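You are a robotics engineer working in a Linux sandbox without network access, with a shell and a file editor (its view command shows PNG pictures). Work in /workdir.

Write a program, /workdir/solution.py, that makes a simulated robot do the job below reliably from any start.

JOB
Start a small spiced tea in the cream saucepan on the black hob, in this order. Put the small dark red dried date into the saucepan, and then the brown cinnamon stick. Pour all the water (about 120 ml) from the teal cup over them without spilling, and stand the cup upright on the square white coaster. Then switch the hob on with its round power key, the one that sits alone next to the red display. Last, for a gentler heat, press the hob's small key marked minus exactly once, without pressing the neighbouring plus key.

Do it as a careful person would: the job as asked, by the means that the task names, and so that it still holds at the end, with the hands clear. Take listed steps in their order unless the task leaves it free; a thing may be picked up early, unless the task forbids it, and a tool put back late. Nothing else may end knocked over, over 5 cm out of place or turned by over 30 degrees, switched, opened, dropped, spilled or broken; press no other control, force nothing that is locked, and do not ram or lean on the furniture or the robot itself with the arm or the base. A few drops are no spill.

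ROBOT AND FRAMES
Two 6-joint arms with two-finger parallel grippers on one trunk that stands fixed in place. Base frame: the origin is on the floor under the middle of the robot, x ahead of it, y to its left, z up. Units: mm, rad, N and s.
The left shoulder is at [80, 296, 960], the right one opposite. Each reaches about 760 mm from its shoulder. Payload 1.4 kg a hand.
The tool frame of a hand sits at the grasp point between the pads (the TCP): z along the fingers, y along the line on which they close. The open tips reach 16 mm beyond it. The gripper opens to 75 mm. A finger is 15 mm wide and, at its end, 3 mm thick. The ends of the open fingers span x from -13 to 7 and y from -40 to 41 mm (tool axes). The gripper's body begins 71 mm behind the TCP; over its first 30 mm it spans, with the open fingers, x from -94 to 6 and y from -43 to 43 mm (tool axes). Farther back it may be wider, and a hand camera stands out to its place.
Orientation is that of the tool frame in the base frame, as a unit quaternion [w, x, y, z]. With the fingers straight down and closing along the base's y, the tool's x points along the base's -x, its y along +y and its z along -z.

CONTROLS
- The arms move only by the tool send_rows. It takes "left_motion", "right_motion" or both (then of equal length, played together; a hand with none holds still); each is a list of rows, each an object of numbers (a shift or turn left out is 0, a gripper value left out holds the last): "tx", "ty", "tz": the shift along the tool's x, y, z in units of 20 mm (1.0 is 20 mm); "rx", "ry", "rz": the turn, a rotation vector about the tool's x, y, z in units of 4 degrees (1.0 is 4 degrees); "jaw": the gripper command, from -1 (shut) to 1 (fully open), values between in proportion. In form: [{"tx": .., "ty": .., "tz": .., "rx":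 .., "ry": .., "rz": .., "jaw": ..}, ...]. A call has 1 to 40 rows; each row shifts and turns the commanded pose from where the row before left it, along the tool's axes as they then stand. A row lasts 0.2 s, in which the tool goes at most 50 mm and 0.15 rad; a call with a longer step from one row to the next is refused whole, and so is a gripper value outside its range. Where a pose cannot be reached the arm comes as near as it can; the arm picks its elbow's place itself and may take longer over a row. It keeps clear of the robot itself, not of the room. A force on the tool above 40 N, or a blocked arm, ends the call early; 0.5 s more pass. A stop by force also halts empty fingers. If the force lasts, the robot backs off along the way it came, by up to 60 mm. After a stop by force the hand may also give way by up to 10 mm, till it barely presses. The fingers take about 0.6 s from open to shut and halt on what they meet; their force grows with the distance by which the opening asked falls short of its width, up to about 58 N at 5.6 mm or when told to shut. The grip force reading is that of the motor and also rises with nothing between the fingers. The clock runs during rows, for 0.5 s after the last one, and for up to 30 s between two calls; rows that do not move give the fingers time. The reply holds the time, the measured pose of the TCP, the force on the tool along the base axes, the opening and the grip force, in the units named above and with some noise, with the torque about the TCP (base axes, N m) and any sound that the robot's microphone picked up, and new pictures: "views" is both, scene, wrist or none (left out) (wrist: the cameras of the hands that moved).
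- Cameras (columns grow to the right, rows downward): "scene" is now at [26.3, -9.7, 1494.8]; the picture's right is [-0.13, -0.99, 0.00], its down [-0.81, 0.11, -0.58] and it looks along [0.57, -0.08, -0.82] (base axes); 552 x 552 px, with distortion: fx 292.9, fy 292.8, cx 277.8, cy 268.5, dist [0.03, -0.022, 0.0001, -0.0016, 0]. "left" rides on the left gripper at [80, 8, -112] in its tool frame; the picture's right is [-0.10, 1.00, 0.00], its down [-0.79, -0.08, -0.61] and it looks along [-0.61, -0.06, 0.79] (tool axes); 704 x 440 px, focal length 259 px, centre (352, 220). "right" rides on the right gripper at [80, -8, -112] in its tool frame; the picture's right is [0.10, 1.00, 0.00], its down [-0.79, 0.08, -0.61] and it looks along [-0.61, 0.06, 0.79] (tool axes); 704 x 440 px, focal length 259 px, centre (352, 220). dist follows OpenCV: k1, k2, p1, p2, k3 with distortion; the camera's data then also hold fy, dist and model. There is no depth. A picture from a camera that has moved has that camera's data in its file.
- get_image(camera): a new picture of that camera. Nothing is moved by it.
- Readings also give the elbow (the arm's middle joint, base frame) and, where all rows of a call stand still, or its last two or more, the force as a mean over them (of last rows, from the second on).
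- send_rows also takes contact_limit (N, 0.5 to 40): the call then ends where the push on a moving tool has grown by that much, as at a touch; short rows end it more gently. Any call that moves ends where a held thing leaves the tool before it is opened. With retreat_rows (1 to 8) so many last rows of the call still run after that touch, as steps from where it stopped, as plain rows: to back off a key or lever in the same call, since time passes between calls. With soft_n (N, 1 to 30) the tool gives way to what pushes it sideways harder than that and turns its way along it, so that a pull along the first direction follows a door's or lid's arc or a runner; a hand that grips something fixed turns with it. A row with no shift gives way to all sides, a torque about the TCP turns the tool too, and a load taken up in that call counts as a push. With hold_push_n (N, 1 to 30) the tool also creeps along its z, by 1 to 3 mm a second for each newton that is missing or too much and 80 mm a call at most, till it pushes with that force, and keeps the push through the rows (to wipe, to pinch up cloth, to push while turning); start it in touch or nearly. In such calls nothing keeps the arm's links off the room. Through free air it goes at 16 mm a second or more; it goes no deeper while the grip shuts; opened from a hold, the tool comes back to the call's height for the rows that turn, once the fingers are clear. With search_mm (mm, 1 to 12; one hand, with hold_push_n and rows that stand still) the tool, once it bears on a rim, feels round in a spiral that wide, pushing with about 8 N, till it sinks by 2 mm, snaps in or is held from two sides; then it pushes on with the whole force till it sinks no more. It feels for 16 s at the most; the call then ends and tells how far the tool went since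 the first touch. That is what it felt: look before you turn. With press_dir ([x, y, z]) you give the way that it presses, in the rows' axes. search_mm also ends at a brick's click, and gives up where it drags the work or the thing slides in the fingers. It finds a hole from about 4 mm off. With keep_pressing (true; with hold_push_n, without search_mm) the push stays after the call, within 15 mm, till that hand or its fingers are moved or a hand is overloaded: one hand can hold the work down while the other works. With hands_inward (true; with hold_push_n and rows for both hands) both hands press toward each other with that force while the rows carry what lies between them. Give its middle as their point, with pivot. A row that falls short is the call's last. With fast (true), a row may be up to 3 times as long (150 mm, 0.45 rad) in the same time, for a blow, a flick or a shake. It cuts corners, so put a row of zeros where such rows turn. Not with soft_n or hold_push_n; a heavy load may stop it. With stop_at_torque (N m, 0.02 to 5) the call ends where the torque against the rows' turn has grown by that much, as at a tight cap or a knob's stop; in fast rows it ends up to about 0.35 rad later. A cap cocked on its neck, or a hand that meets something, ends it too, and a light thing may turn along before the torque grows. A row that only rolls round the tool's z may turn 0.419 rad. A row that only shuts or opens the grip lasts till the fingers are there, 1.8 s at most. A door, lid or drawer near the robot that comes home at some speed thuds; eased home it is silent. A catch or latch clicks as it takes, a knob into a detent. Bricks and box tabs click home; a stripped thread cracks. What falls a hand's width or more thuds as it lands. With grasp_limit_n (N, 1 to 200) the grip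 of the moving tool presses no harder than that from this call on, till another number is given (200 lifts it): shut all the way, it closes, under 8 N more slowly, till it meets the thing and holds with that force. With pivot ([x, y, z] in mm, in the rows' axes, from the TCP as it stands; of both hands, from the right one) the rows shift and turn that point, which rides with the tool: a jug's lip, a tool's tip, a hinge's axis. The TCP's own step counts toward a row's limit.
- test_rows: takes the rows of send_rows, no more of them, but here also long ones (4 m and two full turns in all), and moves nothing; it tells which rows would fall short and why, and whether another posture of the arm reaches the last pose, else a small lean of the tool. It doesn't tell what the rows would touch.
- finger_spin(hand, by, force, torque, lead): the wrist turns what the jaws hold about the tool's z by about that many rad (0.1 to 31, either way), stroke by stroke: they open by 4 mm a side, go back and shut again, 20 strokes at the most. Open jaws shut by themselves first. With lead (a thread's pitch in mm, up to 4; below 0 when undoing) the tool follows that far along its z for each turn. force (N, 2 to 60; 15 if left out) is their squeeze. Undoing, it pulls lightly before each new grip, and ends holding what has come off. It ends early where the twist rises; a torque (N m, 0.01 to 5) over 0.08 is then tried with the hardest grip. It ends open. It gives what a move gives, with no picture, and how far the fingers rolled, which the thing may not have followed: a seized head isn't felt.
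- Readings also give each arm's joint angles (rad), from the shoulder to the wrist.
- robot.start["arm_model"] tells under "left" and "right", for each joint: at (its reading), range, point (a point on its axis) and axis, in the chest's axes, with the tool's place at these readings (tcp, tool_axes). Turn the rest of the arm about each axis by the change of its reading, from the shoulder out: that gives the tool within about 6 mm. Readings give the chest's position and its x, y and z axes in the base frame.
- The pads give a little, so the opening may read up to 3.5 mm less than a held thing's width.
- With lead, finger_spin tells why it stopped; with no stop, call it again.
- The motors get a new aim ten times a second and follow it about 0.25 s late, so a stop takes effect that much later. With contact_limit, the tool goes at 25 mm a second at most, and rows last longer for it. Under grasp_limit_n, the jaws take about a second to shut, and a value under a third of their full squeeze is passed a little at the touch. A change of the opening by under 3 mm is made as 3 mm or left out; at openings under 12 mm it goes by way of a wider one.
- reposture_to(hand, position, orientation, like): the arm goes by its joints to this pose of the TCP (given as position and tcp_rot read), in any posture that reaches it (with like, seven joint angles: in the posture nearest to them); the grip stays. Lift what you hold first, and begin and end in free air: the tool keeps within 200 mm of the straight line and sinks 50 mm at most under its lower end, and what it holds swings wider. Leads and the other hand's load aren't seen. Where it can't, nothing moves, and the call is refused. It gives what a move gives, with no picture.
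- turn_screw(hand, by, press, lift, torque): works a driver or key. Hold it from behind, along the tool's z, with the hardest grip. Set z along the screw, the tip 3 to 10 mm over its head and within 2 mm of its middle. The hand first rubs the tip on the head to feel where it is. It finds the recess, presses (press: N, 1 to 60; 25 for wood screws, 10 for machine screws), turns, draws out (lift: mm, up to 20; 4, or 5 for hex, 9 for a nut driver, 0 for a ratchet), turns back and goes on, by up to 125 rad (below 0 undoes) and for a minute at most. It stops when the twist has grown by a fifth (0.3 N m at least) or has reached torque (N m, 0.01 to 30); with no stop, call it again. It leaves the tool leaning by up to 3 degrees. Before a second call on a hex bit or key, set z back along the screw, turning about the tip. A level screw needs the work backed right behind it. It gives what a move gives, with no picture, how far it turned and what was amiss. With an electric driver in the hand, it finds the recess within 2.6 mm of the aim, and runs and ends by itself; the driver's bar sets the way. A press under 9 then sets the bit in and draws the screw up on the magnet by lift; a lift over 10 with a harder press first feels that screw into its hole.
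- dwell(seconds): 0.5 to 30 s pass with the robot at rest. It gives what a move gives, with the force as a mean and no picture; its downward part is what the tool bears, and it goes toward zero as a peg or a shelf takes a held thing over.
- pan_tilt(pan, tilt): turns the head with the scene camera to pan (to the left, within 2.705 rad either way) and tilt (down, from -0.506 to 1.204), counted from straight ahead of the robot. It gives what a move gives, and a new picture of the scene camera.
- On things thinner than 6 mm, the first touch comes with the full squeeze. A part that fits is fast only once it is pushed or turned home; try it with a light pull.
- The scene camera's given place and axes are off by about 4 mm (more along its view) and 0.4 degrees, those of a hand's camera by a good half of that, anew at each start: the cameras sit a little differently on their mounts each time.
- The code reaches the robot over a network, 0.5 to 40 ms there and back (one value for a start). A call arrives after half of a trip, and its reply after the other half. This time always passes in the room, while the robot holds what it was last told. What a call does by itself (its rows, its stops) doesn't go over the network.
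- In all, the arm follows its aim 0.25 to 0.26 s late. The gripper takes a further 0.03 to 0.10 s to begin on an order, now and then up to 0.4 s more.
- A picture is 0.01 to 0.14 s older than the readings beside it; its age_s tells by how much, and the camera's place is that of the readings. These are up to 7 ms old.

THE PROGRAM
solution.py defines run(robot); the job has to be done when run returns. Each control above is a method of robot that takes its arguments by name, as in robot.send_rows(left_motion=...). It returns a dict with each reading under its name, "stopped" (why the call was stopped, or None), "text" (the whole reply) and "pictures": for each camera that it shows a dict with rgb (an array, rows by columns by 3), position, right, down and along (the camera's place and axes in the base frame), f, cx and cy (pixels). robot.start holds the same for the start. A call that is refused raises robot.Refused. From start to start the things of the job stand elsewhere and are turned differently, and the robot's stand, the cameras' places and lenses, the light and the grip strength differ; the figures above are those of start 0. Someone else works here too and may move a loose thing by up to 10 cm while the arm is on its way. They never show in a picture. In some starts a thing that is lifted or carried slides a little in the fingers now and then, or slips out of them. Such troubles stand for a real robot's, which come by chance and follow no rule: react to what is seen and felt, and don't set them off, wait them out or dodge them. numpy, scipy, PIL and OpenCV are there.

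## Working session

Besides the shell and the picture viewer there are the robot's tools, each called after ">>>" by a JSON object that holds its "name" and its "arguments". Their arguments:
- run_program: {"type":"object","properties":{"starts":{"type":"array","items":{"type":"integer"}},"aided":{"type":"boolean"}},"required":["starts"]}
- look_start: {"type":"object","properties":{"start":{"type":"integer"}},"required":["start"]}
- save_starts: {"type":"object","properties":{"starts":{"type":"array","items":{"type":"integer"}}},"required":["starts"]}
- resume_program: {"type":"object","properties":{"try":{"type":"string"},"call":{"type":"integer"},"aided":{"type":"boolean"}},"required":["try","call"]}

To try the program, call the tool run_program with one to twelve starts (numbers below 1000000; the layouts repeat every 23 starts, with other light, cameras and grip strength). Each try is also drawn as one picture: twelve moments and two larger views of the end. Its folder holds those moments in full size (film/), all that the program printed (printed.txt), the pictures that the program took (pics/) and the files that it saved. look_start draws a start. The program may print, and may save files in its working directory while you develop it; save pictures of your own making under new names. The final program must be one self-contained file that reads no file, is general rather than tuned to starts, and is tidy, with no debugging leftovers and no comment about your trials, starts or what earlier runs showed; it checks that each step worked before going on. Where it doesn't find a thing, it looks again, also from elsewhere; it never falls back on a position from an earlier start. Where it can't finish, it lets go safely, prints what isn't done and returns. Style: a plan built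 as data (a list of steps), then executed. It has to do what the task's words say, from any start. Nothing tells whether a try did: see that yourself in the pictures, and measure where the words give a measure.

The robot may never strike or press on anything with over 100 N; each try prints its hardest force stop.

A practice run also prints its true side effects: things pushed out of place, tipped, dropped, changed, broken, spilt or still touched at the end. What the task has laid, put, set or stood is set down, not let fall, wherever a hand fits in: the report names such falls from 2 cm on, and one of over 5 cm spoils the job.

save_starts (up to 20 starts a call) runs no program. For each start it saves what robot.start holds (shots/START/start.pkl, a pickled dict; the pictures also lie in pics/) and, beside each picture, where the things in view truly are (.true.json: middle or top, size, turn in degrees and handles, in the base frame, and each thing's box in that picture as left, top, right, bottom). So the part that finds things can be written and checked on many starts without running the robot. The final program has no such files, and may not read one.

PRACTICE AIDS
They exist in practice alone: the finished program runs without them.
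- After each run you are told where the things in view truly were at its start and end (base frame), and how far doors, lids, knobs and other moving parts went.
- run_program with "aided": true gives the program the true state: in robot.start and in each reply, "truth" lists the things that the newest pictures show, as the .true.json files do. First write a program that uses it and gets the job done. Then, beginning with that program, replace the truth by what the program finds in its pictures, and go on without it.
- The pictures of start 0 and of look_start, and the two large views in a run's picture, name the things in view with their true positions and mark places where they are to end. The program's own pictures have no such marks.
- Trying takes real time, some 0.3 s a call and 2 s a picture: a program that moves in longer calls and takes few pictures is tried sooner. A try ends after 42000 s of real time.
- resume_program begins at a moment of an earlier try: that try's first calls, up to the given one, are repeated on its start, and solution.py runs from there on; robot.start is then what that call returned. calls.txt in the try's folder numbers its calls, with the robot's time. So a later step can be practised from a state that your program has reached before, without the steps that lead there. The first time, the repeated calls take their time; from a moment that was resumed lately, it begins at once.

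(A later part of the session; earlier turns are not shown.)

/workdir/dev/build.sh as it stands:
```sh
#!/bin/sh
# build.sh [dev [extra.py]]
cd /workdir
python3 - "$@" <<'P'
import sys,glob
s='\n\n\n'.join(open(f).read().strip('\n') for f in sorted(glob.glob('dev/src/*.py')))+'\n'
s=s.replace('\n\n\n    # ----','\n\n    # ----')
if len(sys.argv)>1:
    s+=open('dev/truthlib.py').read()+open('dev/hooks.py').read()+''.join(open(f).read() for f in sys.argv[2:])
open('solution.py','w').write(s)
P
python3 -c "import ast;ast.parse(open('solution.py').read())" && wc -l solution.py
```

```bash
cd /workdir; cat dev/src/60_hand.py dev/src/70_job.py
```

```text
# ---------------------------------------------------------------- moving and looking with one hand

class Hand:
    """Moves one arm in true joint angles and poses, as the world's estimate has them."""
    REST = np.array([-1.2, -0.35, 1.65, 1.2, np.pi / 2, 0.0])
    TALLEST = 270   # over the worktop: no thing on it is taken to reach so high
    HINDERED = 12   # an arm that stays so far from its goal has met something

    def __init__(self, world, arm):
        self.world, self.arm = world, arm
        self.calibrated = self.resting = False
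        self.trail = []     # the postures by which the hand came into a tight place

    @property
    def kin(self):
        return self.world.kin(self.arm)

    @property
    def q(self):
        return self.world.joints(self.arm)

    @property
    def pose(self):
        return self.world.tool(self.arm)

    def space(self, **options):
        return Space(self.world, self.arm, **options)

    def joints(self, position, tool):
        """The joint angles for a pose that was planned, if it still is in reach."""
        q, far = self.kin.joints(position, tool)
        if self.space().strain(q, far) > 100:
            raise Again(f"the {self.arm.name} arm does not reach far enough")
        return q

    def motor_angles(self, path):
        way = np.clip(self.arm.way + (path[-1] - [self.q, *path][-2]) / self.arm.BACKLASH, -1, 1)
        return [q - self.world.errors(self.arm, q, way) for q in path]

    def go(self, path, pace=1.0, within=None, free=True):
        """Follow waypoints; with `within`, nudge on till the TCP is that near the last one."""
        self.resting = False
        for _ in range(3):
            stopped = self.arm.follow(self.motor_angles(path), pace, free)
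            self.check_hold()
            if stopped:
                raise Again(f"the {self.arm.name} arm was stopped: {stopped}")
            path, miss = path[-1:], norm(self.pose[0] - self.kin.pose(path[-1])[0])
            if within is None or miss < within:
                return
        if miss > self.HINDERED:
            raise Again(f"the {self.arm.name} arm is hindered")

    def check_hold(self):
        """Notice when what the hand held is no longer between the fingers."""
        arm = self.arm
        if arm.held and arm.opening < 0.5 * WIDTHS[arm.held.name]:
            name = arm.held.name
            self.world.let_go(arm)
            self.world.forget(name)
            raise Again(f"the {name} slipped out of the fingers")

    def creep(self, path, pace, **options):
        """Go into a tight place, and remember the way out."""
        self.trail += [self.q, *path[:-1]]
        self.go(path, pace, **options)

    def back_off(self):
        """Leave a tight place by the way the hand came, from as far as it got."""
        trail, self.trail = self.trail, []
        if trail:
            self.go(trail[norm(trail - self.q).argmin()::-1], 0.6, free=False)

    def withdraw(self, shift, pace):
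        """Leave a tight place in a straight line if the arm can, else upwards by the shoulder alone."""
        (position, tool), self.trail = self.pose, []
        q, far = self.kin.joints(line(position, position + shift, 30)[1:], tool)
        if self.space().strain(q, far).max() > 45:
            q = [raised(self.q, norm(shift) / norm((position - self.kin.base)[:2]))]
        self.go(list(q), pace)

    def travel(self, goal, margin=35):
        self.back_off()
        held = self.arm.held
        self.go(self.space().route(self.q, goal, margin), 0.5 if held and held.name == "cup" else 1.0)

    def tap(self, down, up, force):
        """In one call, go down to a posture, press slowly up to a force, and go up again. Returns the reply."""
        arm, (down, up) = self.arm, (self.motor_angles([down]), self.motor_angles([up]))
        rows = arm.rows(down, 0.15)
        for share in line([0], [force], 1.5)[1:, 0]:
            arm.weight = -share
            rows += arm.rows(down, 1.0)
        arm.weight = 0.0
        arm.send(rows + [STILL] + arm.rows(up, 0.5) + [STILL])
        return arm.reply

    def rest(self):
        """Fold the arm up and aside, out of the head's view."""
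        if not self.resting:
            self.travel(self.REST, 45)
            self.resting = True

    def unfold_blind(self):
        """Go to rest before anything has been seen: straight up, and then round above everything."""
        self.withdraw(150 * Z, 1.0)
        self.go([np.r_[self.q[0], self.REST[1:]], self.REST])
        self.resting = True

    def look(self):
        return self.world.look(self.arm)

    def room_in_view(self):
        """How far each pixel of the hand's camera is from the picture's edge, the hand and what it holds."""
        arm, parts = self.arm, [np.vstack([*fingers(self.arm.opening), RAILS])]
        if arm.held:
            origin, frame = self.world.in_hand(arm)
            parts.append(origin + KINDS[arm.held.name].shape @ frame.T)
        hidden = np.pad(np.zeros(np.round(2 * arm.lens.centre[::-1] - 2).astype(int), np.uint8), 1, constant_values=1)
        for part in parts:
            paint(hidden, arm.lens.project(part))
        return cv2.distanceTransform(1 - hidden, cv2.DIST_L2, 3)

    def look_at(self, points, distance, roll=None, floor=60):
        """Go where the camera has a clear, steep view of the points, and look."""
        self.back_off()
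        space, lens, now, room = self.space(), self.arm.lens, self.q, self.room_in_view()
        points, along = np.reshape(points, (-1, 3)), np.arange(25.0, 300, 12)[:, None]

        def cost(q):
            position, tool = self.kin.pose(q)
            rays = (position + tool @ lens.position)[:, None] - points
            length, pixels = norm(rays), lens.project((points - position[:, None]) @ tool)
            sight = np.moveaxis(points[:, None] + along * (rays / length[..., None])[:, :, None], -1, 0)
            clear = np.min([gap(*sight.astype(np.float32)) for gap in space.obstacles], axis=(0, 3))
            view = (0.1 * abs(length - distance) + 3 * excess(14 - clear) + 40 * excess(0.9 - rays[..., 2] / length)
                    + 0.7 * excess(60 - sample_at(room, pixels)) + 0.02 * norm(pixels - lens.centre))
            return (view.mean(axis=1) + space.cost(q, 0, 50, floor) + space.detour(now, q)
                    + (0 if roll is None else 15 * abs(q[:, 5] - roll)))

        self.travel(search(cost, space.low, space.high, 30)[0], 45)
        return self.look()

    def calibrate(self, work):
        """Learn the arm's errors from two high views. A view that does not match the head's is not learnt from."""
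        world, good = self.world, 0
        landmarks = [name for name in ("hob", "pan", "cup", "coaster") if name in world.heights][:2]
        points = [work + 30 * Z]
        for name in landmarks:
            points += [world.placed(name, p) for p in (KEYS.values() if name == "hob" else [KINDS[name].shape.mean(0)])]
        for roll in (0.6, -0.6, 0.0, 1.1, -1.1):
            if good < 2:
                before = world.est.copy(), dict(world.heights)
                self.look_at(points, 400, roll, self.TALLEST)
                if world.seen >= set(landmarks):
                    good += 1
                else:
                    world.est, world.heights = before
        if not good:
            raise Again(f"the {self.arm.name} hand's camera does not show what the head's does")
        self.calibrated = True

    def doubt(self):
        """Have the arm's errors learnt anew before its next use."""
        for part, spread in self.world.ARM_ERRORS.items():
            self.world.est.loosen(f"{self.arm.name} {part}", 0.15 * spread)
        self.calibrated = False


def raised(q, angle):
    """The same posture with the shoulder turned up."""
    return q - np.array([0, angle, 0, 0, 0, 0])
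# ---------------------------------------------------------------- the job

class Job:
    """The skills that the plan's steps are made of. Each can be begun again after it has raised Again."""
    SQUEEZE = {"date": 14.0, "stick": 14.0, "cup": 200.0}
    OPENINGS = {"date": 44.0, "stick": 34.0}
    POURING = np.arange(28, 109, 4) * DEG   # the cup's tilts
    SAFE_TILT = 42 * DEG                    # up to which its water stays in
    KEY_FORCES = (3.0, 8.0, 15.0, 25.0)

    def __init__(self, robot):
        self.robot, self.world = robot, World(robot)
        self.hands = [Hand(self.world, arm) for arm in self.world.arms]
        self.pressed = set()

    def use(self, *points):
        """The hand that is best placed for these points, made ready; the other one rests."""
        hand = min(self.hands, key=lambda h: (not h.arm.held, sum(norm((p - h.kin.base)[:2]) ** 8 for p in points)))
        for other in self.hands:
            if other is not hand:
                other.rest()
        if not hand.calibrated:
            hand.calibrate(points[0])
        return hand

    def holding(self, name):
        return next((hand for hand in self.hands if hand.arm is self.world.holder(name)), None)

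    def clear_hands(self):
        for hand in self.hands:
            hand.back_off()
            if not hand.arm.held:
                hand.rest()

    def take_stock(self):
        """After trouble: look at everything again, and trust no empty hand that was at work."""
        for hand in self.hands:
            if hand.calibrated and not hand.resting and not hand.arm.held:
                hand.doubt()
        self.world.look()

    def give_up(self):
        """Set down whatever is held where it was taken from, and leave the hands clear."""
        for hand in self.hands:
            if held := hand.arm.held:
                hand.travel(raised(held.taken_at, 0.12))
                hand.creep([held.taken_at], 0.3, free=False)
                self.release(hand)
        self.clear_hands()

    # ------------------------------------------------------------ finding

    def turn_head(self, point):
        head = np.array(self.robot.start["pictures"]["scene"]["position"])
        self.robot.pan_tilt(pan=float(np.arctan2(point[1], point[0])),
                            tilt=float(np.clip(np.arctan2(head[2] - point[2], norm(point[:2])), 0.5, 1.2)))

    def survey(self):
        for hand in self.hands:
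            if not hand.resting:
                hand.unfold_blind()
        self.world.look()
        self.find(*THINGS)
        self.turn_head(self.world.middle())
        self.world.look()

    def find(self, *names):
        """Look for those of the things whose places are not known, with the head and then with a hand."""
        world = self.world

        def missing():
            return [name for name in names if name not in world.heights]

        if not missing():
            return
        self.clear_hands()
        for bearing in (0.0, -0.5, 0.5):
            if missing():
                self.turn_head(turn(2, bearing) @ (500, 0, world.level))
                world.look()
        middle = world.middle()
        self.turn_head(middle)
        pan = [world.pose("pan")[0] + 20 * Z] if "pan" in world.heights else []
        for target in [*pan, middle, *(middle + circle(150, 0, 6))]:
            if missing():
                self.use(target).look_at(target, 380, floor=Hand.TALLEST)
        if missing():
            raise Failed("these could not be found: " + ", ".join(missing()))

    def sees(self, hand, name):
        """Whether the hand's camera, or else the head's, shows the thing."""
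        hand.look()
        if name not in self.world.seen:
            self.world.look()
        return name in self.world.seen

    def look_again(self, hand, name):
        """Get a good view of a thing, and search for it if it is not in its place."""
        hand.look_at(self.world.pose(name)[0] + 10 * Z, 300)
        if name not in self.world.seen and name != "hob":
            self.world.forget(name)
            self.find(name)

    def close_in(self, hand, name, plan, stages, may_hide=False):
        """Come up to a thing by stages, looking at each one, and plan anew whenever it has been moved.

        `plan()` gives a function from a stage to joint angles, which follows the newest estimate; that is returned.
        Unless the hand `may_hide` the thing, it steps back for a better view when the thing does not show.
        """
        world = self.world
        for _ in range(4):
            posture = plan()
            for number, stage in enumerate(stages):
                before = world.pose(name)
                if number:
                    hand.creep([posture(stage)], 0.5, within=3)
                else:
                    hand.travel(posture(stage))
                if not self.sees(hand, name) and not may_hide:
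                    self.look_again(hand, name)
                    may_hide = not world.has_moved(name, *before)
                    break
                if world.has_moved(name, *before):
                    break
            else:
                return posture
        raise Again(f"the {name} does not stay in its place")

    # ------------------------------------------------------------ taking and leaving

    def grasp(self, hand, name):
        """Shut the fingers on a thing and check that they have it."""
        arm, opening = hand.arm, hand.arm.opening
        arm.grip(0, self.SQUEEZE[name])
        if not -5 < arm.opening - WIDTHS[name] < 10:
            arm.grip(opening)
            raise Again(f"the fingers missed the {name}")
        self.world.take_up(arm, name)

    def release(self, hand):
        name = hand.arm.held.name
        self.world.let_go(hand.arm)
        hand.arm.grip(WIDTHS[name] + 14)
        if name == "cup":
            hand.withdraw(-95 * hand.pose[1][:, 2], 0.4)
        hand.back_off()

    # ------------------------------------------------------------ date and cinnamon

    def plan_pinch(self, hand, name):
        """A function from the distance still to go to joint angles that bring the fingertips down round a thing."""
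        world, long = self.world, name == "stick"
        space = hand.space(opening=self.OPENINGS[name], without=(name, "hob") if world.heights[name] > 10 else (name,))

        def pose(x, distance):
            heading, lean, side, along, across, slant = np.moveaxis(x[..., None], -2, 0)
            origin, frame = world.pose(name)
            tool = pointing(np.arctan2(frame[1, 0], frame[0, 0]) + heading[..., 0], lean[..., 0], side[..., 0])
            position = origin + along * frame[:, 0] + across * tool[..., 1] - tool @ TIP
            position[..., 2] = origin[2] + 1 - (np.vstack(fingers(WIDTHS[name])) @ tool[..., 2, :, None]).min(axis=(-2, -1))
            position[..., :2] += (4 * tool[..., 2])[..., :2]
            return position + distance * ((1 - slant) * Z - slant * tool[..., 2]), tool

        def cost(x):
            heading, lean, side, along, across, slant = x.T
            room = np.max([space.pose_cost(*pose(x, distance), 14, -10) for distance in (0, 25, 55)], axis=0)
            return (0.5 * (room + space.pose_cost(*pose(x, 90), 20)) + abs(np.sin(heading)) * (60 if long else 20)
                    + 4 * abs(lean - 0.3) + 25 * abs(side) + 0.3 * abs(along) + abs(across) + slant)

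        far = 24 if long else 0
        choice = usable(search(cost, (-1.6, -0.9, -0.45, -far, -7, 0), (4.7, 0.9, 0.45, far, 7, 1), 30))
        return lambda distance: hand.joints(*pose(choice, distance))

    def pick(self, name):
        hand = self.use(self.world.pose(name)[0], self.world.pose("pan")[0])
        hand.back_off()
        hand.arm.grip(self.OPENINGS[name])
        posture = self.close_in(hand, name, lambda: self.plan_pinch(hand, name), (90, 30))
        hand.creep([posture(11)], 0.4, within=2)
        hand.creep([posture(0)], 0.3, free=False)
        self.grasp(hand, name)
        hand.back_off()
        hand.look()
        return hand

    def plan_lowering(self, hand, name):
        """From height to joint angles that take the held thing to the pan's floor, the rim between hand and camera."""
        world = self.world
        origin, frame = world.in_hand(hand.arm)
        centre = origin + frame @ KINDS[name].shape.mean(axis=0)
        space = hand.space(opening=WIDTHS[name] + 14, load=(name, origin, frame, 6.0))
        away = world.pose("pan")[0] - hand.kin.base

        def pose(x):
            tool = pointing(np.arctan2(away[1], away[0]) + x[..., 3], x[..., 4], x[..., 5], x[..., 6])
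            return world.pose("pan")[0] + x[..., :3] - tool @ centre, tool

        def cost(x):
            q, far = hand.kin.joints(*pose(x))
            return (sum(space.cost(raised(q, angle), far, 9) for angle in (0, 0.04, 0.09))
                    + 0.5 * x[:, 2] + 2 * excess(norm(x[:, :2]), 65) + 0.03 * norm(x[:, :2]))

        choice = usable(search(cost, (-70, -70, 12, -0.6, 0, -0.4, -0.5), (70, 70, 48, 0.6, 1.3, 0.4, 0.5), 50, 260))
        return lambda height: raised(hand.joints(*pose(choice)), height / norm(away[:2]))

    def in_pan(self, name):
        return self.world.heights.get(name) == HOB_HEIGHT + PAN_FLOOR

    def put_in_pan(self, name):
        self.find("pan", name)
        if self.in_pan(name) and not self.holding(name):
            return
        hand = self.holding(name) or self.pick(name)
        for height in (130, 85):
            posture = self.close_in(hand, "pan", lambda: self.plan_lowering(hand, name), (height,))
        hand.creep([posture(25)], 0.4, within=3)
        hand.creep([posture(0)], 0.3, free=False)
        self.release(hand)
        self.look_again(hand, name)
        if not self.in_pan(name):
            raise Again(f"the {name} is not in the pan")
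```

```bash
cd /workdir; cat dev/src/80_cup.py dev/src/90_run.py; cat dev/hooks.py
```

```text
    # ------------------------------------------------------------ the cup

    def standing_pose(self, name, heading, origin, frame):
        """The tool's pose when a cup with this pose in the hand stands upright in the cup's or the coaster's place."""
        foot = self.world.pose(name)[0] + Z * COASTER_HEIGHT * (name == "coaster")
        tool = turn(2, heading) @ np.swapaxes(frame, -1, -2)
        return foot - (tool @ origin[..., None])[..., 0], tool

    @staticmethod
    def cup_grip(pitch, height):
        """The cup's pose in a hand that comes down on it from the side by `pitch`, camera uppermost."""
        frame = np.swapaxes(pointing(0.0, np.pi / 2 - pitch, 0.0, np.pi), -1, -2)
        return -frame[..., 2] * np.asarray(height)[..., None], frame

    def take_cup(self):
        hand = self.use(*(self.world.pose(name)[0] for name in ("cup", "coaster", "pan")))
        hand.back_off()
        hand.arm.grip(OPEN)

        def plan():
            space = hand.space(without=("cup",))

            def cost(x):
                total = 25 * abs(x[:, 2] - 48 * DEG) + 0.2 * abs(x[:, 3] - 55)
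                for name, heading, share in (("cup", x[:, 0], 1.0), ("coaster", x[:, 1], 0.5)):
                    position, tool = self.standing_pose(name, heading, *self.cup_grip(x[:, 2], x[:, 3]))
                    for back in (0, 45, 95):
                        total += share * space.pose_cost(position - back * tool[..., 2], tool, 20, 12)
                return total

            heading, _, pitch, height = usable(search(cost, (-3.5, -3.5, 35 * DEG, 45), (3.5, 3.5, 60 * DEG, 68), 28))

            def posture(back):
                position, tool = self.standing_pose("cup", heading, *self.cup_grip(pitch, height))
                return hand.joints(position - back * tool[:, 2], tool)
            return posture

        posture = self.close_in(hand, "cup", plan, (100, 60, 35))
        hand.creep([posture(0)], 0.3, within=3)
        self.grasp(hand, "cup")
        hand.withdraw(50 * Z, 0.4)
        hand.look()
        return hand

    def plan_pour(self, hand):
        """A function from the number of a tilt in POURING to joint angles that keep the cup's lip low over the pan."""
        space, now, (origin, frame) = hand.space(), hand.q, self.world.in_hand(hand.arm)
        frame = frame @ turn(2, np.arctan2(frame[2, 1], frame[2, 0]))

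        def pose(x, tilt):
            tipped = turn(2, x[..., 3]) @ turn(1, tilt)
            tool = tipped @ turn(2, x[..., 4]) @ frame.T
            lip = self.world.pose("pan")[0] + PAN_HEIGHT * Z + x[..., :3]
            return lip - tipped @ (CUP_RIM, 0, CUP_HEIGHT) - tool @ origin, tool

        def rate(x, tilt):
            q, far = hand.kin.joints(*pose(x, tilt))
            total = space.cost(q, far, 20) + 400 * excess(abs(q[:, 5] - now[5]), 1.6)
            if tilt < self.SAFE_TILT:
                return q, total + 3 * norm(q - now) ** 2 + 0.3 * excess(90 - x[:, 2])
            lands = norm(x[:, :2] + 20 * turn(2, x[:, 3])[:, :2, 0])
            return q, total + 0.04 * (lands + x[:, 2]) + excess(np.maximum(lands, norm(x[:, :2])), 55)

        stages = self.POURING[::4]
        chain = usable(search_chain(rate, stages, (-150, -150, 0, -4, -1.7), (100, 100, 130, 4, 1.7)))
        chain[:, 3] = np.unwrap(chain[:, 3])
        course = interp1d(stages, chain, axis=0)(self.POURING)
        for x, tilt in zip(course, self.POURING):
            higher = x + np.outer(np.arange(0, 80, 3), (0, 0, 1, 0, 0))
            x[:] = higher[rate(higher, tilt)[1].argmin()]
        return lambda number: hand.joints(*pose(course[number], self.POURING[number]))

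    def pour(self):
        world = self.world
        self.find("cup", "coaster", "pan")
        hand = self.holding("cup") or self.take_cup()
        tipped = self.close_in(hand, "pan", lambda: self.plan_pour(hand), (0,))
        hand.creep([tipped(number) for number in range(1, len(self.POURING))], 0.3, free=False)
        hand.arm.weight = WEIGHTS["cup"]
        self.robot.dwell(seconds=4.0)
        tool = hand.pose[1]
        hand.back_off()
        if not self.sees(hand, "cup") or (tool @ world.in_hand(hand.arm)[1])[2, 2] > np.cos(98 * DEG):
            raise Again("the cup may not have been tipped right over")
        world.cup_full = False

    def plan_standing(self, hand):
        """A function from height to joint angles that hold the cup upright over the coaster's middle."""
        space = hand.space(opening=OPEN, load=())

        def pose(heading, height):
            position, tool = self.standing_pose("coaster", heading, *self.world.in_hand(hand.arm))
            return position + height * Z, tool

        def cost(x):
            position, tool = pose(x[:, 0], 0)
            return (space.pose_cost(position, tool, 20, 10) + space.pose_cost(position + 60 * Z, tool, 30)
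                    + space.pose_cost(position - 95 * tool[..., 2], tool, 20)
                    + 5 * norm(hand.kin.joints(position, tool)[0] - hand.q))

        heading, = usable(search(cost, [-np.pi], [np.pi], 6))
        return lambda height: hand.joints(*pose(heading, height))

    def on_coaster(self):
        return not self.holding("cup") and norm(self.world.est["cup"][:2] - self.world.est["coaster"][:2]) < 15

    def stand_cup(self):
        world = self.world
        self.find("cup", "coaster")
        if self.on_coaster():
            return
        hand = self.holding("cup") or self.take_cup()
        world.look()
        posture = self.close_in(hand, "coaster", lambda: self.plan_standing(hand), (60,), may_hide=True)
        hand.creep([posture(14)], 0.4, within=3)
        hand.arm.weight = 0.0
        hand.creep([posture(-4)], 0.2, free=False)
        self.release(hand)
        for name in ("cup", "coaster"):
            if not self.sees(hand, name):
                self.look_again(hand, name)
        if not self.on_coaster():
            raise Again("the cup does not stand on the middle of the coaster")

    # ------------------------------------------------------------ the keys

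    def plan_press(self, hand, key):
        """A function from height to joint angles that hold the corner of the shut fingertips over a key."""
        world, space = self.world, hand.space(without=("hob",))

        def pose(x, height):
            tool = pointing(x[..., 0], x[..., 1])
            return world.placed("hob", KEYS[key]) + height * Z - tool @ (1, 0, 16), tool

        def cost(x):
            return (sum(space.pose_cost(*pose(x, height), 25) for height in (0, 80)) + 15 * abs(x[:, 1] - 0.3)
                    + 3 * abs(hand.kin.joints(*pose(x, 0))[0][:, 5]))

        choice = usable(search(cost, (-2.5, 0.2), (2.5, 0.8), 10))
        return lambda height: hand.joints(*pose(choice, height))

    def press(self, key):
        """Press a key once. It is pressed again, harder, only if it has not clicked and the display is the same."""
        world = self.world
        if key in self.pressed:
            return
        hand = self.use(*world.placed("hob", np.array(list(KEYS.values()))))
        hand.back_off()
        hand.arm.grip(0)
        posture, sighted = self.plan_press(hand, key), False
        hand.travel(posture(80))
        for force in self.KEY_FORCES:
            for height in (80, 50, 35):
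                hand.go([posture(height)], 0.5, within=3)
                before = hand.look().digit()
                sighted |= key in world.seen
            if not sighted:
                raise Again(f"the {key} key does not show in front of the fingers")
            hand.go([posture(18)], 0.4, within=2)
            clicked = "click" in hand.tap(posture(0), posture(35), force)["text"]
            hand.trail = [posture(80), posture(35)]
            if differ(before, hand.look().digit()) or clicked:
                self.pressed.add(key)
                return
            hand.back_off()
        raise Failed(f"the {key} key does not answer")
# ---------------------------------------------------------------- the plan

@dataclass(frozen=True)
class Step:
    what: str
    skill: object
    arguments: tuple = ()


PLAN = [
    Step("find the things", Job.survey),
    Step("put the date into the saucepan", Job.put_in_pan, ("date",)),
    Step("put the cinnamon stick into the saucepan", Job.put_in_pan, ("stick",)),
    Step("pour the water over them", Job.pour),
    Step("stand the cup on the coaster", Job.stand_cup),
    Step("switch the hob on", Job.press, ("power",)),
    Step("press minus once", Job.press, ("minus",)),
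    Step("take the hands away", Job.clear_hands),
]
ATTEMPTS = 6


def carry_out(job, step):
    for _ in range(ATTEMPTS):
        try:
            return step.skill(job, *step.arguments)
        except Again as trouble:
            print(f"Trying again to {step.what}: {trouble}.")
            job.take_stock()
    raise Failed("it went amiss too often")


def run(robot):
    job = Job(robot)
    for number, step in enumerate(PLAN):
        try:
            carry_out(job, step)
        except (Failed, robot.Refused) as reason:
            print(f"Stopping, as {reason}. Not done: " + "; ".join(left.what for left in PLAN[number:]) + ".")
            with suppress(Failed, robot.Refused):
                carry_out(job, Step("let go safely", Job.give_up))
            return
    print("The tea is started.")


# ================= DEV HOOKS
import time as _t, sys as _s, traceback as _tb, pickle as _pk
_T={}; _L=open('log.txt','w'); _N=[0]; _F=open('looks.pkl','wb')
def log(*a): print(*a,file=_L,flush=True)
def _who(k=2):
    f=_s._getframe(k); out=[]
    while f and len(out)<4:
        if f.f_code.co_name not in('<lambda>','_send','_look','send','follow','_go','_search','_fol'): out.append(f.f_code.co_name)
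        f=f.f_back
    return '<'.join(out[:3])
def _overlay(view,scale=1):
    w=view.world; im=np.ascontiguousarray(np.clip(view.picture.image*[170,160,142],0,255).astype(np.uint8)[...,::-1]); cam=view.camera()
    e=cv2.morphologyEx(view.robot_mask,cv2.MORPH_GRADIENT,np.ones((2,2),np.uint8)); im[e>0]=(200,0,200); f=lambda p:np.round(p*8).astype(np.int32)
    for n in w.heights:
        P=w.placed(n,KINDS[n].shape if n in KINDS else corners((-145,145),(-175,175),(48,)))
        if cam.depth(P).min()>10: cv2.polylines(im,[f(hull(cam.project(P)))],True,(0,255,0) if n in w.seen else (0,0,255),1,cv2.LINE_AA,3)
    return im
_look0=World.look
def _look(w,*src):
    a=src[-1] if src else None; b=w.tool(a)[0] if a else None; t=_t.process_time()
    snap=dict(est=(w.est.mean.copy(),w.est.cov.copy(),dict(w.est.blocks)),heights=dict(w.heights),arm=a and a.name,arms=[dict(q=x.q,way=x.way,seen_at=x.seen_at,held=x.held and vars(x.held)) for x in w.arms])
    v=_look0(w,*src); r=w.arms[0].reply; rr=dict(r); rr['pictures']={k:dict(p,rgb=cv2.imencode('.png',np.ascontiguousarray(p['rgb']))[1]) for k,p in r['pictures'].items()}; snap['reply']=rr; _pk.dump(snap,_F); _F.flush()
    pass; _T.update({t['name']:t for t in r.get('truth',[])}); _N[0]+=1
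    cv2.imwrite('v%02d.jpg'%_N[0],_overlay(v))
    c=_T.get('tooth mug')
    if c and w.holder('cup'): o,F=w.pose('cup'); log('      cup true',c['centre'],'tilt',c.get('tilt'),'est',(o+F[:,2]*50).round(),'tilt %.0f'%np.degrees(np.arccos(F[2,2])))
    held=''.join(' %s slip %s'%(x.held.name,np.round(w.est[x.held.name+' slip']/[1,1,1,DEG,DEG,DEG]).astype(int)) for x in w.arms if x.held)
    log('LOOK%02d'%_N[0],a.name[0] if a else 's',_who(),report(w,_T,THINGS) if _T else sorted(w.seen),('shift %s'%(w.tool(a)[0]-b).round(1)) if a else '',held)
    return v
World.look=_look
_send0=Arm.send
def _send(a,rows,**o):
    st=_send0(a,rows,**o); r=a.reply; _T.update({t['name']:t for t in r.get('truth',[])})
    extra=[l for l in r['text'].split('\n') if 'sound' in l.lower() or 'heard' in l.lower()]
    log('  %5.1f'%r['time_s'],a.name[0],_who(),len(rows),o or '',np.round(r[a.name+'_position']).astype(int),'w%.1f g%.0f'%(a.opening,r[a.name+'_grip_force']),'F',np.round(r[a.name+'_ft_force']).astype(int),st or '',*extra)
    return st
Arm.send=_send
_go0=Hand.go
def _go(h,path,*a,**k):
    _go0(h,path,*a,**k); p,R=h.pose; p1,R1=h.kin.pose(path[-1]); log('      at',p.round().astype(int),'off',(p-p1).round(1),'%.1fdeg'%np.degrees(norm(rotation_vector(R.T@R1))),'gap %.0f/%.0f'%tuple(h.space().gaps(h.q)),'q',h.q.round(2))
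Hand.go=_go
_search0=search
def search(*a,**k):
    t=_t.process_time(); x,c=_search0(*a,**k); log('    search',_who(),'cost %.1f'%c,np.round(x,2) if len(x)<9 else '','%.1fs'%(_t.process_time()-t)); return x,c
_sc0=search_chain
def search_chain(*a,**k):
    t=_t.process_time(); x,c=_sc0(*a,**k); log('    chain',_who(),'cost %.1f'%c,np.round(x[[0,2,-1]],1).tolist(),'%.1fs'%(_t.process_time()-t)); return x,c
_run0=run
def run(robot):
    _pk.dump(robot.start,open('start.pkl','wb'))
    try: _run0(robot)
    except Exception: _tb.print_exc(limit=-4)
    print('cpu %.0f s, looks %d'%(_t.process_time(),_N[0]))
```

```bash
cd /workdir; dev/build.sh; cd dev; sed -n 1,60p t20.py; time python3 t20.py - 16 2 4 11 17 0 2>&1 | tail -40
```

```text
1769 solution.py
"""plan-only run of the whole job on ideal worlds; optional random moves"""
from lib import *
import lib
np.set_printoptions(suppress=True,linewidth=170,precision=2)
LOG=[]; s0=lib.search; c0=lib.search_chain
def who():
    f=sys._getframe(2); return f.f_code.co_name
def s1(*a):
    r=s0(*a); LOG.append('%s %.0f'%(who().replace('plan_',''),r[1])); return r
def c1(*a):
    r=c0(*a); LOG.append('pour %.0f'%r[1]); return r
lib.search=s1; lib.search_chain=c1
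def follow(a,path,pace,free): a.q=a.goal=a.aim=np.array(path[-1])
Arm.follow=follow
def grip(a,o,force=200):
    a.opening=o
Arm.grip=grip
Arm.send=lambda a,*r,**k:None
class V:
    def digit(s): return np.zeros((73,73),np.float32)
def look(w,arm=None): w.seen=set(THINGS)|set(KEYS); return V()
World.look=look
def grasp(job,hand,name): hand.arm.opening=WIDTHS[name]; job.world.take_up(hand.arm,name); 
Job.grasp=grasp
Hand.tap=lambda h,*a:{'text':'click'}
Replay.dwell=lambda *a,**k:None; Replay.pan_tilt=lambda *a,**k:None
def shake(job,rng,name):
    w=job.world
    for _ in range(200):
        a=rng.uniform(0,6.3); p=w.pose(name)[0]+rng.uniform(40,100)*np.array([np.cos(a),np.sin(a),0])
        r={'date':20,'stick':42,'cup':45,'coaster':66}[name]; o,F=w.pose('hob'); h=(p-o)@F
        if h[1]<-205+r or min(f(*(p+5*Z)) for n,f in w.obstacles().items() if n not in(name,'robot'))<r: continue
        if name!='coaster' and norm(p-w.pose('coaster')[0])<r+55: continue
        w.put(name,np.r_[p[:2],w.est[name][2]],0.0); return '%s>%s'%(name,h[:2].round())
if __name__=='__main__':
  name=sys.argv[1]; rng=np.random.default_rng(int(time.time()*1000))
  for s in map(int,sys.argv[2:]):
    job=ideal(s); LOG.clear(); t=time.time(); tag=shake(job,rng,name) if name!='-' else ''
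    for h in job.hands: h.calibrated=True
    try:
        for st in PLAN:
            if st.skill is Job.survey:
                for h in job.hands: h.unfold_blind()
            elif name in('cup','coaster') and st.skill in(Job.put_in_pan,Job.press):
                if st.skill is Job.put_in_pan: job.world.put(st.arguments[0],job.world.est['pan'],52.0)
            elif name in('date','stick') and st.skill is not Job.put_in_pan: pass
            else: carry_out(job,st)
    except Failed as e: print('FAILED',e)
    print(s,tag,'%.0fs'%(time.time()-t),', '.join(LOG))
16  29s pinch 3, route 9, lowering 20, route 3, lowering 21, look_at 4, pinch 0, route 3, lowering 20, route 3, lowering 20, look_at 4, plan 0, route 3, pour 22, route 2, standing 5, route 3, route 11, press 7, press 2
2  29s pinch 0, route 9, lowering 15, route 3, lowering 15, look_at 5, pinch 0, route 3, lowering 16, route 3, lowering 18, route 1, look_at 5, plan 0, route 2, pour 14, route 4, standing 6, route 3, route 11, press 5, press 0
4  30s pinch 0, route 9, route 10, lowering 15, route 3, lowering 15, look_at 5, pinch 0, lowering 15, route 4, lowering 18, route 2, look_at 5, plan 0, route 5, pour 16, route 5, standing 7, route 4, route 11, press 5, press 0
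11  32s pinch 2, route 9, route 10, lowering 15, route 3, lowering 15, look_at 5, route 10, route 10, pinch 0, lowering 17, route 4, lowering 15, look_at 6, plan 0, route 10, pour 14, route 3, standing 6, route 4, route 11, press 5, press 0
17  32s pinch 12, route 8, lowering 8, route 4, lowering 8, look_at 4, pinch 3, route 4, lowering 12, route 5, lowering 12, look_at 4, plan 0, route 7, pour 11, standing 22, route 6, press 1, route 7, press 3, route 5
0  29s pinch 10, route 10, lowering 10, route 7, lowering 10, look_at 4, pinch 0, lowering 14, route 4, lowering 14, look_at 4, plan 2, route 3, pour 13, route 4, standing 7, route 3, route 11, press 4, press 0
real	3m1.499s
user	2m49.689s
sys	0m10.500s
```

```bash
cd /workdir; dev/build.sh dev
```

```text
1843 solution.py
```

>>> {"name": "run_program", "arguments": {"starts": [62,40,48,50,57,41], "aided": true}}

```text
start 62: the program ran to its end; ended at 252 s after 125 calls; force stops 0; side effects: none; picture: runs/020_start62/film.png
truly, at the start (base frame, mm): dried jujube middle [516.0, 52.0, 749.0], turned -108.0 degrees; saucepan middle [797.0, 3.0, 832.0], turned -25.0 degrees; cinnamon quill middle [462.0, 28.0, 746.0], turned -121.0 degrees; tooth mug middle [523.0, 146.0, 790.0], turned -125.0 degrees; blank coaster middle [389.0, 100.0, 742.0], turned 136.0 degrees; hob power key middle [707.0, -198.0, 788.0], slid to -0.0 (shut 0.0, open 2.0); hob minus key middle [566.0, -57.0, 788.0], slid to -0.0 (shut 0.0, open 2.0); hob plus key middle [601.0, -92.0, 788.0], slid to -0.0 (shut 0.0, open 2.0); kettle switch middle [410.0, 294.0, 778.0], turned to 0.0 degrees (shut 0.0, open 14.0); electric kettle middle [448.0, 360.0, 848.0], turned -120.0 degrees; kettle lid middle [461.0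, 381.0, 944.0], turned to -0.0 degrees (shut 0.0, open 82.0); kettle base middle [463.0, 385.0, 751.0], turned -120.0 degrees; chopstick middle [442.0, 237.0, 607.0], turned 45.0 degrees; chopstick middle [456.0, 223.0, 607.0], turned 45.0 degrees; chopstick middle [470.0, 209.0, 607.0], turned 45.0 degrees; chopstick middle [484.0, 194.0, 607.0], turned 45.0 degrees
truly, at the end (base frame, mm): saucepan middle [797.0, 3.0, 832.0], turned -25.0 degrees; tooth mug middle [388.0, 102.0, 794.0], turned -118.0 degrees; blank coaster middle [389.0, 100.0, 742.0], turned 136.0 degrees; hob minus key middle [566.0, -57.0, 788.0], slid to -0.0 (shut 0.0, open 2.0); hob plus key middle [601.0, -92.0, 788.0], slid to -0.0 (shut 0.0, open 2.0); kettle lid middle [461.0, 381.0, 944.0], turned to -0.0 degrees (shut 0.0, open 82.0)
truly, parts that move: hob power key slides from 0 (shut) to 2 (open) mm: -0 at the start, -0 to -0 on the way, -0 at the end; hob minus key slides from 0 (shut) to 2 (open) mm: -0 at the start, -0 to -0 on the way, -0 at the end; hob plus key slides from 0 (shut) to 2 (open) mm: -0 at the start, -0 to -0 on the way, -0 at the end; kettle switch turns from 0 (shut) to 14 (open) degrees: 0 at the start, 0 to 0 on the way, 0 at the end; kettle lid turns from 0 (shut) to 82 (open) degrees: -0 at the start, -0 to -0 on the way, -0 at the end; kitchen desk cutlery tray slides from 0 (shut) to 257 (open) mm: -0 at the start, -0 to -0 on the way, -0 at the end; air fryer timer dial turns from 0 (shut) to 270 (open) degrees: 0 at the start, 0 to 0 on the way, 0 at the end; air fryer temperature dial turns from 0 (shut) to 270 (open) degrees: 0 at the start, 0 to 0 on the way, 0 at the end
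The tea is started.
cpu 41 s, looks 38

start 40: the program ran to its end; ended at 243 s after 120 calls; force stops 0; side effects: none; picture: runs/020_start40/film.png
truly, at the start (base frame, mm): dried jujube middle [361.0, -256.0, 749.0], turned -97.0 degrees; saucepan middle [466.0, -461.0, 832.0], turned -70.0 degrees; cinnamon quill middle [234.0, -116.0, 746.0], turned 121.0 degrees; tooth mug middle [378.0, -159.0, 790.0], turned -58.0 degrees; blank coaster middle [230.0, -10.0, 742.0], turned 4.0 degrees; hob minus key middle [260.0, -340.0, 788.0], slid to -0.0 (shut 0.0, open 2.0); hob plus key middle [260.0, -390.0, 788.0], slid to -0.0 (shut 0.0, open 2.0); induction hob middle [400.0, -440.0, 764.0], turned -90.0 degrees; water jug middle [610.0, -189.0, 860.0], turned -90.0 degrees; electric kettle middle [471.0, 37.0, 848.0], turned -165.0 degrees; kettle lid middle [495.0, 43.0, 944.0], turned to -0.0 degrees (shut 0.0, open 82.0); kettle switch middle [398.0, 18.0, 778.0], turned to 0.0 degrees (shut 0.0, open 14.0); kettle base middle [500.0, 45.0, 751.0], turned -165.0 degrees; soy sauce bottle middle [700.0, -420.0, 825.0], turned -90.0 degrees; induction hob cord middle [709.0, -220.0, 1014.0]; fish sauce bottle middle [700.0, -490.0, 870.0], turned -90.0 degrees
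truly, at the end (base frame, mm): dried jujube middle [437.0, -396.0, 801.0], turned -57.0 degrees; saucepan middle [466.0, -461.0, 832.0], turned -70.0 degrees; tooth mug middle [227.0, -12.0, 794.0], turned 141.0 degrees; blank coaster middle [230.0, -10.0, 742.0], turned 4.0 degrees; hob power key middle [260.0, -540.0, 788.0], slid to -0.0 (shut 0.0, open 2.0); hob minus key middle [260.0, -340.0, 788.0], slid to -0.0 (shut 0.0, open 2.0); hob plus key middle [260.0, -390.0, 788.0], slid to -0.0 (shut 0.0, open 2.0); air fryer timer dial middle [391.0, -894.0, 1020.0], turned to 0.0 degrees (shut 0.0, open 270.0); induction hob middle [400.0, -440.0, 764.0], turned -90.0 degrees
truly, parts that move: hob minus key slides from 0 (shut) to 2 (open) mm: -0 at the start, -0 to -0 on the way, -0 at the end; hob plus key slides from 0 (shut) to 2 (open) mm: -0 at the start, -0 to -0 on the way, -0 at the end; kettle lid turns from 0 (shut) to 82 (open) degrees: -0 at the start, -0 to -0 on the way, -0 at the end; kettle switch turns from 0 (shut) to 14 (open) degrees: 0 at the start, 0 to 0 on the way, 0 at the end; air fryer timer dial turns from 0 (shut) to 270 (open) degrees: 0 at the start, 0 to 0 on the way, 0 at the end; hob power key slides from 0 (shut) to 2 (open) mm: -0 at the start, -0 to -0 on the way, -0 at the end; air fryer temperature dial turns from 0 (shut) to 270 (open) degrees: 0 at the start, 0 to 0 on the way, 0 at the end; air fryer basket slides from 0 (shut) to 115 (open) mm: 0 at the start, 0 to 0 on the way, 0 at the end
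The tea is started.
cpu 44 s, looks 39

start 48: the program ran to its end; ended at 262 s after 120 calls; force stops 0; side effects: none; picture: runs/020_start48/film.png
truly, at the start (base frame, mm): dried jujube middle [496.0, 32.0, 749.0], turned -155.0 degrees; saucepan middle [761.0, -32.0, 832.0], turned -25.0 degrees; cinnamon quill middle [441.0, 7.0, 746.0], turned 15.0 degrees; tooth mug middle [590.0, 161.0, 790.0], turned -108.0 degrees; blank coaster middle [371.0, 67.0, 742.0], turned 115.0 degrees; hob power key middle [672.0, -233.0, 788.0], slid to -0.0 (shut 0.0, open 2.0); hob minus key middle [530.0, -92.0, 788.0], slid to -0.0 (shut 0.0, open 2.0); hob plus key middle [566.0, -127.0, 788.0], slid to -0.0 (shut 0.0, open 2.0); kettle switch middle [375.0, 258.0, 778.0], turned to 0.0 degrees (shut 0.0, open 14.0); electric kettle middle [413.0, 324.0, 848.0], turned -120.0 degrees; kettle lid middle [426.0, 345.0, 944.0], turned to -0.0 degrees (shut 0.0, open 82.0); kettle base middle [428.0, 350.0, 751.0], turned -120.0 degrees; chopstick middle [421.0, 187.0, 607.0], turned 45.0 degrees; chopstick middle [435.0, 173.0, 607.0], turned 45.0 degrees; chopstick middle [449.0, 159.0, 607.0], turned 45.0 degrees; chopstick middle [463.0, 145.0, 607.0], turned 45.0 degrees
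truly, at the end (base frame, mm): saucepan middle [761.0, -32.0, 832.0], turned -25.0 degrees; tooth mug middle [370.0, 68.0, 794.0], turned -113.0 degrees; blank coaster middle [371.0, 67.0, 742.0], turned 115.0 degrees; hob power key middle [672.0, -233.0, 788.0], slid to -0.0 (shut 0.0, open 2.0); hob minus key middle [530.0, -92.0, 788.0], slid to -0.0 (shut 0.0, open 2.0); hob plus key middle [566.0, -127.0, 788.0], slid to -0.0 (shut 0.0, open 2.0); kettle lid middle [426.0, 345.0, 944.0], turned to -0.0 degrees (shut 0.0, open 82.0); electric kettle middle [413.0, 324.0, 848.0], turned -120.0 degrees
truly, parts that move: hob power key slides from 0 (shut) to 2 (open) mm: -0 at the start, -0 to -0 on the way, -0 at the end; hob minus key slides from 0 (shut) to 2 (open) mm: -0 at the start, -0 to -0 on the way, -0 at the end; hob plus key slides from 0 (shut) to 2 (open) mm: -0 at the start, -0 to -0 on the way, -0 at the end; kettle switch turns from 0 (shut) to 14 (open) degrees: 0 at the start, 0 to 0 on the way, 0 at the end; kettle lid turns from 0 (shut) to 82 (open) degrees: -0 at the start, -0 to -0 on the way, -0 at the end; kitchen desk cutlery tray slides from 0 (shut) to 257 (open) mm: -0 at the start, -0 to -0 on the way, -0 at the end; air fryer temperature dial turns from 0 (shut) to 270 (open) degrees: 0 at the start, 0 to 0 on the way, 0 at the end; air fryer timer dial turns from 0 (shut) to 270 (open) degrees: 0 at the start, 0 to 0 on the way, 0 at the end
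The tea is started.
cpu 45 s, looks 38

start 50: the program ran to its end; ended at 291 s after 131 calls; force stops 0; side effects: none; picture: runs/020_start50/film.png
truly, at the start (base frame, mm): dried jujube middle [429.0, 13.0, 749.0], turned 143.0 degrees; saucepan middle [761.0, -32.0, 832.0], turned -25.0 degrees; cinnamon quill middle [361.0, 28.0, 746.0], turned -180.0 degrees; tooth mug middle [537.0, 170.0, 790.0], turned -104.0 degrees; blank coaster middle [327.0, 167.0, 742.0], turned -7.0 degrees; hob power key middle [672.0, -233.0, 788.0], slid to -0.0 (shut 0.0, open 2.0); hob minus key middle [530.0, -92.0, 788.0], slid to -0.0 (shut 0.0, open 2.0); hob plus key middle [566.0, -127.0, 788.0], slid to -0.0 (shut 0.0, open 2.0); electric kettle middle [413.0, 324.0, 848.0], turned -120.0 degrees; kettle switch middle [375.0, 258.0, 778.0], turned to 0.0 degrees (shut 0.0, open 14.0); water jug middle [671.0, 263.0, 860.0], turned -45.0 degrees; kettle base middle [428.0, 350.0, 751.0], turned -120.0 degrees; chopstick middle [449.0, 159.0, 607.0], turned 45.0 degrees; chopstick middle [435.0, 173.0, 607.0], turned 45.0 degrees; chopstick middle [463.0, 145.0, 607.0], turned 45.0 degrees; chopstick middle [421.0, 187.0, 607.0], turned 45.0 degrees
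truly, at the end (base frame, mm): saucepan middle [761.0, -32.0, 832.0], turned -25.0 degrees; tooth mug middle [325.0, 165.0, 794.0], turned -88.0 degrees; blank coaster middle [327.0, 167.0, 742.0], turned -8.0 degrees; hob power key middle [672.0, -233.0, 788.0], slid to -0.0 (shut 0.0, open 2.0); hob minus key middle [530.0, -92.0, 788.0], slid to -0.0 (shut 0.0, open 2.0); hob plus key middle [566.0, -127.0, 788.0], slid to -0.0 (shut 0.0, open 2.0); kettle lid middle [426.0, 345.0, 944.0], turned to -0.0 degrees (shut 0.0, open 82.0); electric kettle middle [413.0, 324.0, 848.0], turned -120.0 degrees
truly, parts that move: hob power key slides from 0 (shut) to 2 (open) mm: -0 at the start, -0 to -0 on the way, -0 at the end; hob minus key slides from 0 (shut) to 2 (open) mm: -0 at the start, -0 to -0 on the way, -0 at the end; hob plus key slides from 0 (shut) to 2 (open) mm: -0 at the start, -0 to -0 on the way, -0 at the end; kettle switch turns from 0 (shut) to 14 (open) degrees: 0 at the start, 0 to 0 on the way, 0 at the end; kettle lid turns from 0 (shut) to 82 (open) degrees: -0 at the start, -0 to -0 on the way, -0 at the end; kitchen desk cutlery tray slides from 0 (shut) to 257 (open) mm: -0 at the start, -0 to -0 on the way, -0 at the end; air fryer temperature dial turns from 0 (shut) to 270 (open) degrees: 0 at the start, 0 to 0 on the way, 0 at the end; air fryer timer dial turns from 0 (shut) to 270 (open) degrees: 0 at the start, 0 to 0 on the way, 0 at the end
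Trying again to pour the water over them: the cup may not have been tipped right over.
The tea is started.
cpu 43 s, looks 41

start 57: the program ran to its end; ended at 258 s after 123 calls; force stops 0; side effects: none; picture: runs/020_start57/film.png
truly, at the start (base frame, mm): dried jujube middle [501.0, 133.0, 749.0], turned -171.0 degrees; saucepan middle [761.0, -32.0, 832.0], turned -25.0 degrees; cinnamon quill middle [421.0, -29.0, 746.0], turned 20.0 degrees; tooth mug middle [585.0, 168.0, 790.0], turned 94.0 degrees; blank coaster middle [368.0, 115.0, 742.0], turned 5.0 degrees; hob power key middle [672.0, -233.0, 788.0], slid to -0.0 (shut 0.0, open 2.0); hob minus key middle [530.0, -92.0, 788.0], slid to -0.0 (shut 0.0, open 2.0); hob plus key middle [566.0, -127.0, 788.0], slid to -0.0 (shut 0.0, open 2.0); electric kettle middle [413.0, 324.0, 848.0], turned -120.0 degrees; kettle switch middle [375.0, 258.0, 778.0], turned to 0.0 degrees (shut 0.0, open 14.0); water jug middle [671.0, 263.0, 860.0], turned -45.0 degrees; kettle base middle [428.0, 350.0, 751.0], turned -120.0 degrees; chopstick middle [449.0, 159.0, 607.0], turned 45.0 degrees; chopstick middle [435.0, 173.0, 607.0], turned 45.0 degrees; chopstick middle [463.0, 145.0, 607.0], turned 45.0 degrees; chopstick middle [421.0, 187.0, 607.0], turned 45.0 degrees
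truly, at the end (base frame, mm): saucepan middle [761.0, -32.0, 832.0], turned -25.0 degrees; tooth mug middle [371.0, 114.0, 794.0], turned 97.0 degrees; blank coaster middle [368.0, 115.0, 742.0], turned 5.0 degrees; hob minus key middle [530.0, -92.0, 788.0], slid to -0.0 (shut 0.0, open 2.0); hob plus key middle [566.0, -127.0, 788.0], slid to -0.0 (shut 0.0, open 2.0); kettle lid middle [426.0, 345.0, 944.0], turned to -0.0 degrees (shut 0.0, open 82.0); electric kettle middle [413.0, 324.0, 848.0], turned -120.0 degrees
truly, parts that move: hob power key slides from 0 (shut) to 2 (open) mm: -0 at the start, -0 to -0 on the way, -0 at the end; hob minus key slides from 0 (shut) to 2 (open) mm: -0 at the start, -0 to -0 on the way, -0 at the end; hob plus key slides from 0 (shut) to 2 (open) mm: -0 at the start, -0 to -0 on the way, -0 at the end; kettle switch turns from 0 (shut) to 14 (open) degrees: 0 at the start, 0 to 0 on the way, 0 at the end; kettle lid turns from 0 (shut) to 82 (open) degrees: -0 at the start, -0 to -0 on the way, -0 at the end; kitchen desk cutlery tray slides from 0 (shut) to 257 (open) mm: -0 at the start, -0 to -0 on the way, -0 at the end; air fryer temperature dial turns from 0 (shut) to 270 (open) degrees: 0 at the start, 0 to 0 on the way, 0 at the end; air fryer timer dial turns from 0 (shut) to 270 (open) degrees: 0 at the start, 0 to 0 on the way, 0 at the end
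The tea is started.
cpu 43 s, looks 38

start 41: the program ran to its end; ended at 245 s after 116 calls; force stops 0; side effects: none; picture: runs/020_start41/film.png
truly, at the start (base frame, mm): dried jujube middle [419.0, 176.0, 749.0], turned -63.0 degrees; saucepan middle [726.0, 3.0, 832.0], turned -25.0 degrees; cinnamon quill middle [427.0, 65.0, 746.0], turned -54.0 degrees; tooth mug middle [501.0, 238.0, 790.0], turned -151.0 degrees; blank coaster middle [317.0, 157.0, 742.0], turned -167.0 degrees; hob power key middle [636.0, -198.0, 788.0], slid to -0.0 (shut 0.0, open 2.0); hob minus key middle [495.0, -57.0, 788.0], slid to -0.0 (shut 0.0, open 2.0); hob plus key middle [530.0, -92.0, 788.0], slid to -0.0 (shut 0.0, open 2.0); kettle switch middle [339.0, 294.0, 778.0], turned to 0.0 degrees (shut 0.0, open 14.0); electric kettle middle [378.0, 360.0, 848.0], turned -120.0 degrees; kettle lid middle [390.0, 381.0, 944.0], turned to -0.0 degrees (shut 0.0, open 82.0); kettle base middle [392.0, 385.0, 751.0], turned -120.0 degrees; water jug middle [635.0, 298.0, 860.0], turned -45.0 degrees; chopstick middle [385.0, 223.0, 607.0], turned 45.0 degrees; chopstick middle [400.0, 209.0, 607.0], turned 45.0 degrees; chopstick middle [414.0, 194.0, 607.0], turned 45.0 degrees
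truly, at the end (base frame, mm): saucepan middle [726.0, 3.0, 832.0], turned -25.0 degrees; tooth mug middle [318.0, 159.0, 794.0], turned -137.0 degrees; blank coaster middle [317.0, 157.0, 742.0], turned -167.0 degrees; hob power key middle [636.0, -198.0, 788.0], slid to -0.0 (shut 0.0, open 2.0); hob minus key middle [495.0, -57.0, 788.0], slid to -0.0 (shut 0.0, open 2.0); hob plus key middle [530.0, -92.0, 788.0], slid to -0.0 (shut 0.0, open 2.0); kettle lid middle [390.0, 381.0, 944.0], turned to -0.0 degrees (shut 0.0, open 82.0); electric kettle middle [378.0, 360.0, 848.0], turned -120.0 degrees
truly, parts that move: hob power key slides from 0 (shut) to 2 (open) mm: -0 at the start, -0 to -0 on the way, -0 at the end; hob minus key slides from 0 (shut) to 2 (open) mm: -0 at the start, -0 to -0 on the way, -0 at the end; hob plus key slides from 0 (shut) to 2 (open) mm: -0 at the start, -0 to -0 on the way, -0 at the end; kettle switch turns from 0 (shut) to 14 (open) degrees: 0 at the start, 0 to 0 on the way, 0 at the end; kettle lid turns from 0 (shut) to 82 (open) degrees: -0 at the start, -0 to -0 on the way, -0 at the end; kitchen desk cutlery tray slides from 0 (shut) to 257 (open) mm: -0 at the start, -0 to -0 on the way, -0 at the end; air fryer temperature dial turns from 0 (shut) to 270 (open) degrees: 0 at the start, 0 to 0 on the way, 0 at the end; air fryer timer dial turns from 0 (shut) to 270 (open) degrees: 0 at the start, 0 to 0 on the way, 0 at the end
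The tea is started.
cpu 40 s, looks 38
```

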